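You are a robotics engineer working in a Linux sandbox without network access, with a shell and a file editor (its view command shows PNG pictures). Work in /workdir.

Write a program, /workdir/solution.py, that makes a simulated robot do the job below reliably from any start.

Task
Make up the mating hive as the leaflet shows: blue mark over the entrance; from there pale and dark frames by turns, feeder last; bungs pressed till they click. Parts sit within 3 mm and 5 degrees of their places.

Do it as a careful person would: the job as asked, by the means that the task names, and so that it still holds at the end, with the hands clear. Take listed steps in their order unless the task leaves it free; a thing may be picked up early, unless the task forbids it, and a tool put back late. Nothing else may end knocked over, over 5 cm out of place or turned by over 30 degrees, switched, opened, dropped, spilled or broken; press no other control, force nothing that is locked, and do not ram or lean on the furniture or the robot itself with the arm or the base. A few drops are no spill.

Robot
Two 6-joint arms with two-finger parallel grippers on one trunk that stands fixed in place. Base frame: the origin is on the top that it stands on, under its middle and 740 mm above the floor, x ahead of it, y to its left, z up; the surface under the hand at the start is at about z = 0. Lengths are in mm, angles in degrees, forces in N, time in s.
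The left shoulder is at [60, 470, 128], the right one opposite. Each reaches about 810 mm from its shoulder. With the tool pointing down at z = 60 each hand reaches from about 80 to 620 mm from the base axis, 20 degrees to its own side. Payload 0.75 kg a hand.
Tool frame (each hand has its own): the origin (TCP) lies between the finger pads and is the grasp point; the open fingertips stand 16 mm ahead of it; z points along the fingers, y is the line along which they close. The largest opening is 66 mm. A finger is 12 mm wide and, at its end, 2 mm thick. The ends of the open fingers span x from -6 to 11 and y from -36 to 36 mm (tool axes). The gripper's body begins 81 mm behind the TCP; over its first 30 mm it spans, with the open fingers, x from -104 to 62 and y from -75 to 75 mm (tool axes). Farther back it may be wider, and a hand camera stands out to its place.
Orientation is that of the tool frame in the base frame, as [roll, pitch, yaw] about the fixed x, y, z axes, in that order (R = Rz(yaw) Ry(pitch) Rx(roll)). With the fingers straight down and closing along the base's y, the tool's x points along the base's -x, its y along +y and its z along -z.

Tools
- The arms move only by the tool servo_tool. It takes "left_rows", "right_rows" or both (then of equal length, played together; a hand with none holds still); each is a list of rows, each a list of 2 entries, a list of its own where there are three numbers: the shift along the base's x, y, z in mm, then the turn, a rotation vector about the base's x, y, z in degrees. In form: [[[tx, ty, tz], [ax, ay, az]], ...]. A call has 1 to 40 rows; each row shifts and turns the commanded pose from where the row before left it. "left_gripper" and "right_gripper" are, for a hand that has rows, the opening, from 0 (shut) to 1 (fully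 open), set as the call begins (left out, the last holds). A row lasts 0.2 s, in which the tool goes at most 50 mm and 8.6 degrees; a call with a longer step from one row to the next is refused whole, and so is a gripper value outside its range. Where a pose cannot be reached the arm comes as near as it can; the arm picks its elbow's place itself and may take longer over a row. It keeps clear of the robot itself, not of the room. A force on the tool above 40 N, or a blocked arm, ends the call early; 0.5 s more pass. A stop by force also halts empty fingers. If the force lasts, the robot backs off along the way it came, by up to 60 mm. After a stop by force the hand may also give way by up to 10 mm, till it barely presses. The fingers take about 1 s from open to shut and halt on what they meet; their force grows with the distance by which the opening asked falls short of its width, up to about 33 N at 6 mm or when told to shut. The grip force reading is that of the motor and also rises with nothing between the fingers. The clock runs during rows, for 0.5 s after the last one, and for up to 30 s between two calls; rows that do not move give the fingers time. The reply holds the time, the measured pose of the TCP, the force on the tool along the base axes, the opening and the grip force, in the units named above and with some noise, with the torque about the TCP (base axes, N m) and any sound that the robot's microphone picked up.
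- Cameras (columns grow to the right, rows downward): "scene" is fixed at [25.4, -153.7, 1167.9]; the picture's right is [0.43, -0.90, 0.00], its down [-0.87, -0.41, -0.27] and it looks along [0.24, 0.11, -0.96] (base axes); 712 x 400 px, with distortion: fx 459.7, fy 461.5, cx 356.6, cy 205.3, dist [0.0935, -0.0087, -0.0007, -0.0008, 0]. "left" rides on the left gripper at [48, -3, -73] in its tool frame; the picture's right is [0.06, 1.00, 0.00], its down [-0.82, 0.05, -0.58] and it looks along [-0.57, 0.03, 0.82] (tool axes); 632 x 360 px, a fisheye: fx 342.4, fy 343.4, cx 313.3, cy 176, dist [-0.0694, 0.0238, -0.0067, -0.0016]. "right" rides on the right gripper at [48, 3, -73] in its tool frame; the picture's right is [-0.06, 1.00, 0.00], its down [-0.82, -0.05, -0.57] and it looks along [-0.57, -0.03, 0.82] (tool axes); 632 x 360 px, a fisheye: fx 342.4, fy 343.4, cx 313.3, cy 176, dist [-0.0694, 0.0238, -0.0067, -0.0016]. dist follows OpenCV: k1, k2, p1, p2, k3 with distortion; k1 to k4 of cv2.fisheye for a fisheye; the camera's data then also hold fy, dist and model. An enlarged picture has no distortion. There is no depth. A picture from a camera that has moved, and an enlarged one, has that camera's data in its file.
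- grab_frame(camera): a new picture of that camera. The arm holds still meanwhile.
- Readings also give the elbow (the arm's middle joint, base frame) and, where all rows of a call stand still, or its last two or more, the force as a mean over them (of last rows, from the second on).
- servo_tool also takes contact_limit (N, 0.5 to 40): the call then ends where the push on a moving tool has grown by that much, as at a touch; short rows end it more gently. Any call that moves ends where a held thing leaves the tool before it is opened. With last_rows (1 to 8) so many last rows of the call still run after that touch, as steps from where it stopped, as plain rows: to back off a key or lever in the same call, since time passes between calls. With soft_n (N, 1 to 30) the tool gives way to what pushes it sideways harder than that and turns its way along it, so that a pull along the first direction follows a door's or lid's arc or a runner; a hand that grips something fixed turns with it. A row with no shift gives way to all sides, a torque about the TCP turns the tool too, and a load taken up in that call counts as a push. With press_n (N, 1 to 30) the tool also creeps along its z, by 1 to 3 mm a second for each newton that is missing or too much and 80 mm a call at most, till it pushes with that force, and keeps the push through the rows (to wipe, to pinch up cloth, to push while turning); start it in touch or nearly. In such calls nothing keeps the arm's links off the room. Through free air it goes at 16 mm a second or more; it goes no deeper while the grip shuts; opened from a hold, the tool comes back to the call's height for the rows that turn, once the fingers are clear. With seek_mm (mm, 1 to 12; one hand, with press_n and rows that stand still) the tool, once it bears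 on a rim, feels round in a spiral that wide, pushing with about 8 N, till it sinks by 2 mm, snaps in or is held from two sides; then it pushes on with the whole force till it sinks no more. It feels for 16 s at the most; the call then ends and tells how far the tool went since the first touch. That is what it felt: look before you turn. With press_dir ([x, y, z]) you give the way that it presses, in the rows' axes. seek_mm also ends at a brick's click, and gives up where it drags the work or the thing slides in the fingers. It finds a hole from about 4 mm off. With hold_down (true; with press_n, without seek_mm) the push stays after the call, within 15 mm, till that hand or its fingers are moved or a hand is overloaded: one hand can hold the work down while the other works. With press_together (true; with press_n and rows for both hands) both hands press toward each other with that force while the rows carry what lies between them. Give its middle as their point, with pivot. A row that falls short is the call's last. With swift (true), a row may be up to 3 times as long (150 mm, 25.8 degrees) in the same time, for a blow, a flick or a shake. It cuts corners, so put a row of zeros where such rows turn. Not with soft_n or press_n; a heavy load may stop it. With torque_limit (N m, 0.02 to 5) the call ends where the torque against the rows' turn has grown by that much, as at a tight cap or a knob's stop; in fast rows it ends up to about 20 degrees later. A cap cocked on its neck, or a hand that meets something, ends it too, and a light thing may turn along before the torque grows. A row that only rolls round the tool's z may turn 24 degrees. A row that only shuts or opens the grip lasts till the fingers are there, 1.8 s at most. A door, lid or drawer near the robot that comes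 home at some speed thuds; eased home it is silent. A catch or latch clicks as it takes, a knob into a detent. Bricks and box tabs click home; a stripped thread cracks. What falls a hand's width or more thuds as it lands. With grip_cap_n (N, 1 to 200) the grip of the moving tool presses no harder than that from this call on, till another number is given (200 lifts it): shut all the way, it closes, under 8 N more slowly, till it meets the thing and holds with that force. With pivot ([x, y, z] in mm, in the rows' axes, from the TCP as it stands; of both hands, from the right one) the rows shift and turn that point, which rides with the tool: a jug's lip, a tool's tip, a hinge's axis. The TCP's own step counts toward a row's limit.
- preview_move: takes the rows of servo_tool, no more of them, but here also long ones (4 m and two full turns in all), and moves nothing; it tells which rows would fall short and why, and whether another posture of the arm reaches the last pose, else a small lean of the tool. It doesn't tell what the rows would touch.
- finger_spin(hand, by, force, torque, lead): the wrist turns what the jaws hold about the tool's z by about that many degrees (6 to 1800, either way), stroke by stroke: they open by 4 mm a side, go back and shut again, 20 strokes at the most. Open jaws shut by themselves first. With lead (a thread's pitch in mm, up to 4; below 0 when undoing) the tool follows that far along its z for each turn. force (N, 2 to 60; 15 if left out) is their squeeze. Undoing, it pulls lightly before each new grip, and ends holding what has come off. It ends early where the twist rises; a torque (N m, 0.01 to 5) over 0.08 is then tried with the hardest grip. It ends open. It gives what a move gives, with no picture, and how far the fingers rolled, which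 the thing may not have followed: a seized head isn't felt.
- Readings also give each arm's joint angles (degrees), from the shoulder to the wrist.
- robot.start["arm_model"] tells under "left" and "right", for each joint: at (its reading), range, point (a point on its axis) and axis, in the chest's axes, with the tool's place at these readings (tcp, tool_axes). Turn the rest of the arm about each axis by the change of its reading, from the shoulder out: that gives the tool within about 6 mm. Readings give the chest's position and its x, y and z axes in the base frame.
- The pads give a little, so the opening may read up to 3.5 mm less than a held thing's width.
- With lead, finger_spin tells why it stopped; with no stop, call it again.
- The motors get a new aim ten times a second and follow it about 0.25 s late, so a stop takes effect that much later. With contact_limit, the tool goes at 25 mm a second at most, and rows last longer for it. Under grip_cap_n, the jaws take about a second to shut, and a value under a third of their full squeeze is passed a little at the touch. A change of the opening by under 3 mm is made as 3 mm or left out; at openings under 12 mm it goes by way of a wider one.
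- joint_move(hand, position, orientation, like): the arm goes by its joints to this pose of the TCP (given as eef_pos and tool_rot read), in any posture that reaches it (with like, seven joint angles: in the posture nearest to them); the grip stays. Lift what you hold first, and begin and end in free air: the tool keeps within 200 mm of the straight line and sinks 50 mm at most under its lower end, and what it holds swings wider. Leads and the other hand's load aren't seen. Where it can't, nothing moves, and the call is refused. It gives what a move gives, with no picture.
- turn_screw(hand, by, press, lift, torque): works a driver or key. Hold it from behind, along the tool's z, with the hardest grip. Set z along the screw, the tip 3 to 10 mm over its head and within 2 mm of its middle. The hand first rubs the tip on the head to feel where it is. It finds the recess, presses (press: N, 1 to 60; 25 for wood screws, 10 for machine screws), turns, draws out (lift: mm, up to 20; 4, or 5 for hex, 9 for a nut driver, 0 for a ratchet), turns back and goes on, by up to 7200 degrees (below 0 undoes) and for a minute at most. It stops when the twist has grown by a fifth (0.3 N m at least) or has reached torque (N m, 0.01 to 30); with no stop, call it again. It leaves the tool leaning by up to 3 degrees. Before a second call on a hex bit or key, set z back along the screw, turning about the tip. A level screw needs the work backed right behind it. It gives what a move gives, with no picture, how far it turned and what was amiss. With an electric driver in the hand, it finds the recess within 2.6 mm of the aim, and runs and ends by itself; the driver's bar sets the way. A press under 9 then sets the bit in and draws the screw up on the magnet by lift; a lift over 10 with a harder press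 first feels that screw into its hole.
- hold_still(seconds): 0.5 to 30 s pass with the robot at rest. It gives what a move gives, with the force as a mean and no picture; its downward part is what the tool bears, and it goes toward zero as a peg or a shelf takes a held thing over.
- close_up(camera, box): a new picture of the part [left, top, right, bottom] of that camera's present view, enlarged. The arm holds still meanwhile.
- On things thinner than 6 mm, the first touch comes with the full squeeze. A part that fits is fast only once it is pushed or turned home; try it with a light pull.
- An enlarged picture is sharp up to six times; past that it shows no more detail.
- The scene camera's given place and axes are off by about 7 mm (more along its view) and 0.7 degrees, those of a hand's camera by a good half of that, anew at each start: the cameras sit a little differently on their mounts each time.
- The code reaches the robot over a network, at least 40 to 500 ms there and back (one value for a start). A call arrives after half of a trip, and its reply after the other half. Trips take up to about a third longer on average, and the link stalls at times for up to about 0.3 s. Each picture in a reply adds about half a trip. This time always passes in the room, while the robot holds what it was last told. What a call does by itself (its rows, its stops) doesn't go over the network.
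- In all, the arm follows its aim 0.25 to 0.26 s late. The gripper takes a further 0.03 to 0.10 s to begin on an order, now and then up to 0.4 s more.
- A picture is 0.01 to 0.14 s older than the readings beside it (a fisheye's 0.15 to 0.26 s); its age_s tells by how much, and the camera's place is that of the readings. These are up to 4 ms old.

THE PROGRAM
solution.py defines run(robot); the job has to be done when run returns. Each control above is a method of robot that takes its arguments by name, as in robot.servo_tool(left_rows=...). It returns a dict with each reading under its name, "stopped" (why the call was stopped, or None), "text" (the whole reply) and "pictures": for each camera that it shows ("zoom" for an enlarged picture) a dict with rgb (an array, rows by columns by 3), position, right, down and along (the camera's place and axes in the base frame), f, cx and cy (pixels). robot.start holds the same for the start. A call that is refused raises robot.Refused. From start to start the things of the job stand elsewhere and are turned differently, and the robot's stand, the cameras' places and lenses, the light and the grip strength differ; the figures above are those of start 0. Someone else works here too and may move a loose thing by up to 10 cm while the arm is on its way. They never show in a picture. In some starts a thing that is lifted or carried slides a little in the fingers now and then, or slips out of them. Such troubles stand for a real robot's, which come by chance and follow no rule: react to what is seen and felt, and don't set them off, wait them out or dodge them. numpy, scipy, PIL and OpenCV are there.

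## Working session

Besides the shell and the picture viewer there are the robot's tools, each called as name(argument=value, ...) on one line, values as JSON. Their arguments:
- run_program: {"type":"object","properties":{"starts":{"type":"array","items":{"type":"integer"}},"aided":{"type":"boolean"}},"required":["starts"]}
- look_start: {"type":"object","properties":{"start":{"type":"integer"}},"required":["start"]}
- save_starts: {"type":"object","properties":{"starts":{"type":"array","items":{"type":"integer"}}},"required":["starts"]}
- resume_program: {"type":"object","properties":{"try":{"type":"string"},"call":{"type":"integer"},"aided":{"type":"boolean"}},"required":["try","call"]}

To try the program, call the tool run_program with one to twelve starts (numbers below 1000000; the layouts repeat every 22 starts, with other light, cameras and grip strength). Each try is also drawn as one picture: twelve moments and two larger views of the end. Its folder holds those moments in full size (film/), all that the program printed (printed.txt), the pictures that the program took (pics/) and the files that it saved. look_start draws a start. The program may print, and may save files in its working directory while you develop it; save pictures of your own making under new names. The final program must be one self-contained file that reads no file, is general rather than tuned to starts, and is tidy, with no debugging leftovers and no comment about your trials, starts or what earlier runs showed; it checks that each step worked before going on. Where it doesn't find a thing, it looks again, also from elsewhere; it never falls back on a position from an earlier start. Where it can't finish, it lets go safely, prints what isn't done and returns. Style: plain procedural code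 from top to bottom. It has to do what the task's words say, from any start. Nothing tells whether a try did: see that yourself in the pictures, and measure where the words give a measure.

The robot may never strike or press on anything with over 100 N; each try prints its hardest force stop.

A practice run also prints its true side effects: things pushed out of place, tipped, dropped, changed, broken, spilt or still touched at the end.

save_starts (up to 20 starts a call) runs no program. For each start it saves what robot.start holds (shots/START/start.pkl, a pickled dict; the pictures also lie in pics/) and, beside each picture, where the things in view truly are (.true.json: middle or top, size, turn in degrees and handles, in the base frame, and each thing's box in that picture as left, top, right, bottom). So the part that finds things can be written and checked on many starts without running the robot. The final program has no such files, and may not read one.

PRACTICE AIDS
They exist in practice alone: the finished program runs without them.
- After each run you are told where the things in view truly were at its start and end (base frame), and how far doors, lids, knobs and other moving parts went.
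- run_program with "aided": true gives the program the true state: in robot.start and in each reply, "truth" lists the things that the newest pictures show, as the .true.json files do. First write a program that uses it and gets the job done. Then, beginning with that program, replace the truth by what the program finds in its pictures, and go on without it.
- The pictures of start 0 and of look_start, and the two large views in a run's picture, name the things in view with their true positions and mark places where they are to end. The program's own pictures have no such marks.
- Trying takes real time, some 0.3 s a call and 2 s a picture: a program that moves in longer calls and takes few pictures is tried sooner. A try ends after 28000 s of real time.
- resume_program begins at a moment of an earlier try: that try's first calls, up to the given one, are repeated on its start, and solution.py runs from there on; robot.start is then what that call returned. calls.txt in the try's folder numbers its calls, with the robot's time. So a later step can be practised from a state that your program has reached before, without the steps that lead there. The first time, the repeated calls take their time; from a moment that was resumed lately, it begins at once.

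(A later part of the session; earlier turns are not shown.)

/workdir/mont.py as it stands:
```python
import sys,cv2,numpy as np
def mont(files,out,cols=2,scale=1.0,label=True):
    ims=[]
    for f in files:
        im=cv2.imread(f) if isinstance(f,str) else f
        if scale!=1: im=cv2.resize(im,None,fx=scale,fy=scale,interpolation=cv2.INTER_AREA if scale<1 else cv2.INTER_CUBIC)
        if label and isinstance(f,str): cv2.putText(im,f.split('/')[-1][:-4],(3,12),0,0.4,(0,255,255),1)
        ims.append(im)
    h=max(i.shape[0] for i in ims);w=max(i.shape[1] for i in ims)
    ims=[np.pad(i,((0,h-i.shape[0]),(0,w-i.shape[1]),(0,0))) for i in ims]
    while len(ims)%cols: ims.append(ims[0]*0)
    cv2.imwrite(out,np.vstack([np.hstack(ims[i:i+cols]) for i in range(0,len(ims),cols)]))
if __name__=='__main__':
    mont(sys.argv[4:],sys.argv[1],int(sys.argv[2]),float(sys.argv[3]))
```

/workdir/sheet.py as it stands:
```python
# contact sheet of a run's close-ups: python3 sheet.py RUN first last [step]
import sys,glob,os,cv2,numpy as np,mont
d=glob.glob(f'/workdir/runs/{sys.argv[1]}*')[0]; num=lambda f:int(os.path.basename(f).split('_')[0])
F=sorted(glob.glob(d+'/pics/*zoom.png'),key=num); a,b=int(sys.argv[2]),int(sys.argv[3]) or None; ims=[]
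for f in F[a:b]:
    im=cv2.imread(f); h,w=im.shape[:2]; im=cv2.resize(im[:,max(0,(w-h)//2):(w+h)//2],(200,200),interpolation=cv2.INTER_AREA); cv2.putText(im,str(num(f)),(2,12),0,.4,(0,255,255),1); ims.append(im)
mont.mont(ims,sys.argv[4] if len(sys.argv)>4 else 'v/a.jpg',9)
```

```bash
cd /workdir && cat t66.py t65.py; cat off235.py; cat devhook.py; cat x7.py
```

```text
from t65 import *
import mont
for c in sys.argv[1:]:
    job,views,thing,true=case(c); part=thing.kind; shots=[(v,i) for i,v in enumerate(views)]; t0=time.time()
    items={i:item(camera_of(job,v)) for v,i in shots}; items.update({n:item(o.at,None,o.form,False) for n,o in job.things.items()})
    def judged(g):
        items[thing.name]=r=item(g,doubt_of(g,4,5,pose(carry(g,part.middle))),thing.form); fit(shots,items,(8,5,3,2)); return dict(r,worth=(r['score']-.25)*r['count'])
    def show(r):
        m=carry(inverse(job.things['board'].at)@r['at'],part.middle); return f"#{r['k']} d{np.linalg.norm(m-true):.0f} t{np.degrees(np.arccos(r['at'][2,2])):.0f} {r['count']}/{r['score']:.2f}={r['worth']:.0f} ap{apart([(thing.form,r['at'])],known(job),3):.0f}"
    ev=evidence_for(job,views,thing,carry(thing.at,part.middle)*(1,1,0),np.random.default_rng(0)); t1=time.time()
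    slots=free_slots(job,thing,hive_slots(job)); walls=[job.things[n] for n in('body','floor')]
    S=np.array([pose((0,y,z),spin('x',a)) for y in range(-18,19,3) for z in range(14,70,3) for a in range(0,360,4)])
    pts=np.einsum('nij,kj->nki',(hive_slots(job)[3]@S)[:,:3,:3],(thing.form['corners']-part.middle)[[0,3,4,7,12,15,16,19]]*(0,1,1))+(hive_slots(job)[3]@S)[:,None,:3,3]
    dep=np.max([depth_in(w.form['planes'],carry(inverse(w.at),pts.reshape(-1,3))).reshape(len(S),-1).max(1) for w in walls],0)
    S=S[np.abs(dep)<2.5]
    P=np.concatenate([s@pose((x,0,0))@S for s in slots for x in(-6,-2,2,6)]); ev.filled=ev.filled*0
    m=merits_of(ev,P,3,160); ch=[]
    for at in P[np.argsort(-m)[:500]]:
        if len(ch)<8 and all(sum(gap(at,o))>15 for o in ch): ch.append(at)
    Q=sorted((dict(judged(at@pose(-part.middle)),k=k) for k,at in enumerate(ch)),key=lambda r:-r['worth'])
    print(c,len(S),len(P),f'slots {time.time()-t1:.0f}s',' | '.join(map(show,Q[:3])),flush=True)
    if c=='038_start53:201':
        ims=[]
        for v in views[1:]:
            im=bgr(v); ims.append(im)
        mont.mont(ims,'v/a1.jpg',2)
    if Q[0]['score']>.4:
        enter(job,[],thing,Q[0]['at'],True); t1=time.time()
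        for a in job.arms.values(): a.joints=a.order=PARKED_JOINTS
        d=lambda m:m and (m.arm.hand,m.width,m.last,m.tight,m.lift)
        print('   move',d(next_move(job,thing)),f'{time.time()-t1:.0f}s',end=' ')
        for n in [n for n,t in job.things.items() if t.hangs and t.done][::-1]:
            t=job.things[n]; t.aside=True; m=next_move(job,t); print(n,d(m),end=' '); t.at=m.place if m else t.at
        print('\n   emptied',d(next_move(job,thing)),f'{time.time()-t1:.0f}s',flush=True)
from off235 import *
import sys,time
def case(c):
    if c.startswith('235'):
        job=get(); a=(323,333,335,337,340,342,345) if c=='235' else (429,439,441,443,446,448,451)
        views=[sv(job,a[0])]+[hv(job,k) for k in a[1:]]
        for v in views: camera_of(job,v)
        return job,views,job.parts['pale frame 1'],np.array([319-375,-60+50,81])
    run,n=c.split(':'); d=pickle.load(open(f'runs/{run}/landed{int(n):03d}.pkl','rb')); views=[load(run,k)[1][0] for k in d['ns']]; job,_,thing,_=load(run,d['ns'][-1])
    T=[np.array(t['centre'])-d['board'] for t in d['truth'] if t['name'][:4]==('fram' if d['name']=='feeder' else d['name'][:4]) and (t.get('tilt') or 0)>2]
    return job,views,thing,T[0] if T else np.zeros(3)
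if __name__=='__main__':
  for c in sys.argv[1:]:
    job,views,thing,true=case(c); part=thing.kind; shots=[(v,i) for i,v in enumerate(views)]; t0=time.time()
    items={i:item(camera_of(job,v)) for v,i in shots}; items.update({n:item(o.at,None,o.form,False) for n,o in job.things.items()})
    def judged(g):
        items[thing.name]=r=item(g,doubt_of(g,4,5,pose(carry(g,part.middle))),thing.form); fit(shots,items,(8,5,3,2)); return dict(r,worth=(r['score']-.25)*r['count'])
    def show(r):
        m=carry(inverse(job.things['board'].at)@r['at'],part.middle); return f"d{np.linalg.norm(m-true):.0f} t{np.degrees(np.arccos(r['at'][2,2])):.0f} {r['count']}/{r['score']:.2f}={r['worth']:.0f} ap{apart([(thing.form,r['at'])],known(job),3):.0f}"
    R=sorted(map(judged,fallen_poses(job,views,thing)),key=lambda r:-r['worth']); t1=time.time()
    ev=evidence_for(job,views,thing,carry(thing.at,part.middle)*(1,1,0),np.random.default_rng(0))
    P=np.array([s@pose((x,y,z),spin('x',a)) for s in free_slots(job,thing,hive_slots(job)) for x in(-6,-3,0,3,6) for y in range(-16,17,4) for z in range(20,61,4) for a in range(0,360,6)])
    m=merits_of(ev,P,4,160); ch=[]
    for at in P[np.argsort(-m)[:300]]:
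        if len(ch)<6 and all(sum(gap(at,o))>15 for o in ch): ch.append(at)
    Q=sorted((judged(at@pose(-part.middle)) for at in ch),key=lambda r:-r['worth'])
    print(c,len(thing.form['points']),len(thing.false_places),f'{t1-t0:.0f}s',' | '.join(map(show,R[:3])),f'\n      slots {time.time()-t1:.0f}s',' | '.join(map(show,Q[:3])),flush=True)
# practice only: rebuilds the job of 046_start235 after its slip from the recorded pictures
from rep import *
import os
D='runs/046_start235'
L=[l.split() for l in open(D+'/calls.txt')]
FILES=dict(zip([int(l[0]) for l in L if l[3] in('grab_frame','close_up')],sorted((f for f in glob.glob('/workdir/'+D+'/pics/*.png') if not os.path.basename(f).startswith('000_')),key=lambda f:int(os.path.basename(f).split('_')[0]))))
pic=lambda c:dict(json.load(open(FILES[c][:-3]+'json')),rgb=cv2.imread(FILES[c])[...,::-1])
def hv(job,c):
    arm=job.arms['left' if 'left' in FILES[c] else 'right']; v=make_view(pic(c)); job.arms[OTHER[arm.hand]].joints=PARKED_JOINTS
    arm.joints=joints_for(arm.hand,v['given']@inverse(arm.given_mount))[0]
    return screen_arms(job,dict(v,arm=arm,joints=arm.joints),hand_at(arm)@arm.mount)
def sv(job,c):
    for a in job.arms.values(): a.joints=PARKED_JOINTS
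    return screen_arms(job,dict(make_view(stitched([pic(k) for k in range(c,c+9)])),arm=None),job.scene_camera)
def get():
    class R:
        def preview_move(s,**k): return {'text':''}
    return unsnap(R(),pickle.load(open('/workdir/job235.pkl','rb')))
if __name__=='__main__':
    job=begin(SimpleNamespace(start=pickle.load(open('shots/235/start.pkl','rb')))); C=sorted(FILES); v=sv(job,C[0]); print(find_board(job,v)); search_view(job,v,job.parts.values(),.3)
    print([(c,FILES[c][-9:]) for c in C[9:22]])
    for h,arm in job.arms.items():
        views=[arm.lens]
        for c in [c for c in C[9:22] if h in FILES[c]]:
            views.append(hv(job,c))
            if len(views)<4: find_mount(arm,views)
            examine(job,[views[-1]],job.things['floor'],(1,1,.2),(.1,.1,.5))
            if len(arm.sightings)==5: break
    for n in list(STEPS)[:6]:
        t=job.things[n]=job.parts[n]; t.at=place_of(job,t); t.done=True; t.firm=n=='body'
    t=job.things.pop('pale frame 1'); t.home=t.at; t.at=shifted(place_of(job,t),(0,-40,97)); job.mark_seen=True
    for c in (333,335,337,340,342,345): camera_of(job,hv(job,c))
    print({n:carry(t.at,t.kind.middle if t.kind else (0,0,0)).round().tolist() for n,t in job.things.items()},[len(a.sightings) for a in job.arms.values()])
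    pickle.dump(snap(job),open('job235.pkl','wb'))
# practice only: logging hooks, appended to hive.py
def snap(job):
    import copy
    kn=lambda t:None if t.kind is None else next(k for k,v in KINDS.items() if v is t.kind)
    th=lambda t:dict({k:copy.deepcopy(v) for k,v in vars(t).items() if k not in('kind','form')},kind=kn(t))
    lens=lambda v:{a:b for a,b in v.items() if a not in('distances','nearness','gx','gy','rgb','screens','arm')}
    return dict(things={n:th(t) for n,t in {**job.parts,**job.things}.items()},known=list(job.things),
        arms={h:{k:(v.name if k=='held' and v else lens(v) if k=='lens' else copy.deepcopy(v)) for k,v in vars(x).items()} for h,x in job.arms.items()},
        rest={k:(lens(v) if k=='scene_lens' else copy.deepcopy(v)) for k,v in vars(job).items() if k not in('robot','arms','things','parts')})
def unsnap(robot,st):
    job=SimpleNamespace(robot=robot,arms={},**{'clicks':0,**st['rest']}); T={}
    for n,t in st['things'].items():
        k=KINDS.get(STEPS[n][0] if n in STEPS else t['kind']); T[n]=SimpleNamespace(**dict(vars(new_thing(n,STEPS[n][0] if n in STEPS else None,None)),**dict(t,kind=k,form=k.form if k else BOARD)))
    job.parts={n:T[n] for n in STEPS if n in T}; job.things={n:T[n] for n in st['known']}
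    for h,x in st['arms'].items():
        arm=job.arms[h]=SimpleNamespace(**dict(vars(new_arm(h)),**dict(x,held=T[x['held']] if x['held'] else None)))
        arm.lens=dict(arm.lens,screens=[(fingers(FULL_OPENING),inverse(arm.mount))])
        if 'rgb' not in arm.lens: arm.lens['rgb']=None
    return job
def restore(robot,path):
    import pickle
    st=pickle.load(open(path,'rb')); DEV.calls=st.get('calls',0); return unsnap(robot,st)
def overlay(view,camera,things,focus):
    im=np.clip(view['rgb'],0,255).astype(np.uint8)[...,::-1].copy()
    for n,(form,at,seen) in things.items():
        if seen:
            p,w=outline(view,camera,form,at,[(f,a) for m,(f,a,_) in things.items() if m!=n])
            if len(p):
                for q in traces(view,inverse(camera)@at,p,w)[0]: cv2.circle(im,tuple(np.round(q*16).astype(int)),11,(255,0,255) if n==focus else (255,160,0),-1,cv2.LINE_AA,4)
    return im
def hook(robot,seconds):
    import sys,time,pickle,traceback; sys.path.insert(0,'/workdir')
    import dev; dev.watchdog(seconds); G=globals(); S=SimpleNamespace(n=0,t0=time.time(),calls=0,push=0,w=0,notes=[],depth=0); G['DEV']=S
    log=open('log.txt','w')
    def wrap(name):
        def deco(f):
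            old=G[name]; G[name]=lambda *a,**k:f(old,*a,**k)
        return deco
    def say(*a): print(f'[{time.time()-S.t0:4.0f} c{S.calls}]',*a,file=log,flush=True)
    G['say']=say
    for m in ('servo_tool','joint_move','grab_frame','close_up','preview_move','hold_still'):
        def count(m=m,old=getattr(robot,m)):
            def f(**k):
                try: r=old(**k)
                except robot.Refused as e: say('   REFUSED',m,str(e)[:200]); raise
                finally: S.calls+=1
                S.last=r
                if r.get('heard'): say('   SOUND',r['heard'])
                if r.get('stopped'): say('   STOPPED',r['stopped'],'|',r['text'][:300].replace('\n',' '))
                return r
            return f
        setattr(robot,m,count())
    def dump(job,views,**more):
        S.n+=1
        pickle.dump(dict(snap(job),views=[dict({k:v for k,v in view.items() if k not in('rgb','gx','gy','distances','nearness','screens')},arm=view['arm'] and view['arm'].hand) for view in views],**more),open(f'st{S.n:03d}.pkl','wb'))
        return S.n
    S.dump,S.wrap=dump,wrap
    @wrap('hand_view')
    def _(old,*a,**k):
        v=old(*a,**k); v['call']=S.calls; return v
    @wrap('scene_view')
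    def _(old,job):
        v=old(job); v['call']=S.calls; return v
    @wrap('stitched')
    def _(old,pics):
        p=old(pics); cv2.imwrite(f'mosaic{S.calls}.png',np.clip(p['rgb'],0,255).astype(np.uint8)[...,::-1]); return p
    @wrap('look')
    def _(old,job,views,thing=None,doubt=None):
        before=[v['arm'] and hand_at(v['arm']) for v in views]; at=thing.at if thing else None
        n=dump(job,views,thing=thing and thing.name,doubt=doubt)
        items=old(job,views,thing,doubt); out=f'  look{n}'
        for i,v in enumerate(views):
            if thing: cv2.imwrite(f'ov{n:03d}_{i}.jpg',overlay(v,items[i]['at'],{k:(t['form'],t['at'],t['seen']) for k,t in items.items() if t['form']},thing.name))
            out+=f" {v['arm'].hand[0] if v['arm'] else 's'}:{items[i]['count']}/{items[i]['score']:.2f}"
            if v['arm']: e=twist_to(hand_at(v['arm']),before[i]); out+=f" d{np.linalg.norm(e[:3]):.1f}/{np.linalg.norm(e[3:])/DEG:.1f}"
        if thing:
            r=items[thing.name]; e=twist_to(r['at'],at); out+=f" | {thing.name} {r['count']}/{r['score']:.2f} at{r['at'][:3,3].round(1)} d{e[:3].round(1)}{(e[3:]/DEG).round(1)}"
        say(out); return items
    @wrap('plainest')
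    def _(old,*a):
        S.best=old(*a); return S.best
    @wrap('locate')
    def _(old,job,view,thing,radius,least):
        camera_of(job,view); at=thing.at; n=dump(job,[view],thing=thing.name,radius=radius,least=least); ok=old(job,view,thing,radius,least); b=S.best; out=''
        if 'at' in b:
            m=carry(b['at'],thing.kind.middle); out=f"{b['count']}/{b['score']:.2f} mid{m.round(1)} up{b['at'][2,:3].round(2)} yaw{yaw_of(b['at']):.0f}"+('' if at is None else f" d{(m-carry(at,thing.kind.middle)).round(1)}")
            if view['arm']: cv2.imwrite(f'ov{n:03d}_0.jpg',overlay(view,view['camera'],{**{k:(t.form,t.at,t.firm) for k,t in job.things.items()},thing.name:(thing.form,b['at'],True)},thing.name))
        say(f"  locate{n}",view['arm'].hand[0] if view['arm'] else 's',thing.name,radius,ok,f"plain {b['plain']:.2f}",out,'mark' if thing.form is BODY and job.mark_seen else ''); return ok
    @wrap('locate_fallen')
    def _(old,job,views,thing):
        ns=[]
        for v in views: camera_of(job,v); ns.append(dump(job,[v],thing=thing.name))
        old(job,views,thing); S.fallen_views=ns
        say('FALLEN',thing.name,ns,thing.name in job.things and (carry(thing.at,thing.kind.middle).round().tolist(),'tilt',round(np.degrees(np.arccos(thing.at[2,2])))))
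    @wrap('find_board')
    def _(old,job,view):
        dump(job,[view]); ok=old(job,view); say('board',ok,ok and job.things['board'].at[:2,3].round(1),ok and round(yaw_of(job.things['board'].at),1)); return ok
    @wrap('read_rack')
    def _(old,job,view):
        old(job,view); say('rack',''.join(t.name[0] for t in sorted((t for t in job.things.values() if t.hangs),key=lambda t:t.at[0,3])))
    @wrap('plan_move')
    def _(old,job,thing,goals,tight=False):
        n=dump(job,[],thing=thing.name,goals=goals); m=old(job,thing,goals,tight)
        if tight: say('   tight')
        if not m: say(f'PLAN{n}',thing.name,'none'); return m
        z=m.hand[:3,2]; zt=(thing.at@m.grasp)[:3,2]
        say(f'PLAN{n}',thing.name,m.arm.hand,'held' if m.arm.held else '','w',m.width,'tip',carry(m.grasp,FINGERTIP).round(),f"roll {np.degrees(np.arcsin((thing.at@m.grasp)[2,1])):.0f} lean {np.degrees(np.arccos(-zt[2])):.0f}>{np.degrees(np.arccos(-z[2])):.0f}@{np.degrees(np.arctan2(z[1],z[0])):.0f} cam{'under' if m.hand[2,0]<0 else 'top'}",'goal' if m.last else 'REST',m.place[:3,3].round(1)); return m
    @wrap('settle')
    def _(old,job,arm,goal,point=FINGERTIP,within=(.6,.6,1.5),**k):
        c=S.calls; old(job,arm,goal,point,within,**k); e=carry(hand_at(arm),point)-carry(goal,point)
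        if (np.abs(e)>within).any(): say('   unsettled',e.round(1),round(gap(hand_at(arm),goal)[1],1))
    @wrap('lower')
    def _(old,job,arm,goal,*a,**k):
        mid=carry(arm.grip,arm.held.kind.middle); S.steps=[]; S.err=lambda:(carry(hand_at(arm),mid)-carry(goal,mid)).round(1); e0=S.err()
        try: r=old(job,arm,goal,*a,**k)
        finally: st=S.steps; S.steps=None
        e=twist_to(hand_at(arm),goal); say('   lower',' '.join(','.join(f'{x:g}' for x in v) for v in [e0]+st+[S.err()]),(e[3:]/DEG).round(1),'F',S.last.get(arm.hand+'_force'),'w',arm.width); return r
    @wrap('check_hold')
    def _(old,arm,width):
        if abs(arm.width-S.w)>0.25: say('   width',arm.width,'of',width)
        S.w=arm.width; old(arm,width)
    @wrap('drive')
    def _(old,job,arm,path,pace=30.0,free=True,**k):
        rec=dict(c=S.calls,hand=arm.hand,held=arm.held and arm.held.name,path=np.array(path),q0=arm.joints,o0=arm.order,lead=arm.lead.copy(),free=free,pace=pace,by=[f.name for f in traceback.extract_stack() if f.name not in('_','<lambda>','f')][-3:])
        r=old(job,arm,path,pace,free,**k)
        with open('drives.pkl','ab') as f: pickle.dump(dict(rec,q1=arm.joints,o1=arm.order,F=r[arm.hand+'_force']),f)
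        if getattr(S,'steps',None) is not None: S.steps.append(S.err())
        if np.abs(arm.joints-path[-1]).max()>3: say('   OFF',arm.hand,(arm.joints-path[-1]).round(1))
        return r
    @wrap('send')
    def _(old,job,arm,orders,**k):
        r=old(job,arm,orders,**k)
        if S.push: S.push.append(f"{r[arm.hand+'_force'][2]:.0f}N:"+','.join(f'{x:.1f}' for x in carry(hand_at(arm),S.point)-carry(S.push[0],S.point)))
        return r
    @wrap('bear_down')
    def _(old,job,arm,forces,point=FINGERTIP,drag=(0,0)):
        S.push=[hand_at(arm)] if len(forces)>1 else 0; S.point=point
        try: old(job,arm,forces,point,drag)
        finally:
            if S.push: say('    push',np.round(drag,1),*S.push[1:])
            S.push=0
    @wrap('advance')
    def _(old,job,thing):
        S.moves+=1
        try: return old(job,thing)
        except (Mishap,robot.Refused) as e:
            say('MISHAP',e,'@',[f.name for f in traceback.extract_tb(e.__traceback__) if f.name not in('_','<lambda>','f')]); S.notes.append(f'{thing.name}: {str(e)[:70]}'); raise
    def save(job,tag):
        pickle.dump(dict(snap(job),calls=S.calls),open(f"ck_{tag.replace(' ','_')}.pkl",'wb')); say('CHECKPOINT',tag,'call',S.calls)
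    @wrap('install')
    def _(old,job,thing):
        save(job,thing.name); S.moves=0; old(job,thing)
        e=twist_to(thing.at,min(place_of(job,thing)@thing.kind.likenesses,key=lambda a:gap(a,thing.at)[1])); say('DONE',thing.name,S.moves,e[:3].round(1),(e[3:]/DEG).round(1))
        if S.moves>1: S.notes.append(f'{thing.name} x{S.moves}')
    return S
def resume(robot,path,first):
    job=restore(robot,path); steps=list(STEPS)
    for name in steps[steps.index(first):]: install(job,job.parts[name])
    stand_down(job)
real_run=run
def run(robot):
    import time
    S=hook(robot,4000)
    try: real_run(robot)
    finally: print('calls',S.calls,'secs',round(time.time()-S.t0),'; '.join(S.notes)[:600])
```

```bash
cd /workdir && for s in 228 231 238; do timeout 100 python3 sheet.py 046_start$s -18 0 v/s$s.jpg; done; python3 -c "
import cv2,numpy as np
cv2.imwrite('v/s046.jpg',np.vstack([cv2.imread(f'v/s{s}.jpg') for s in (228,231,238)]))"
```

```text
(no output)
```

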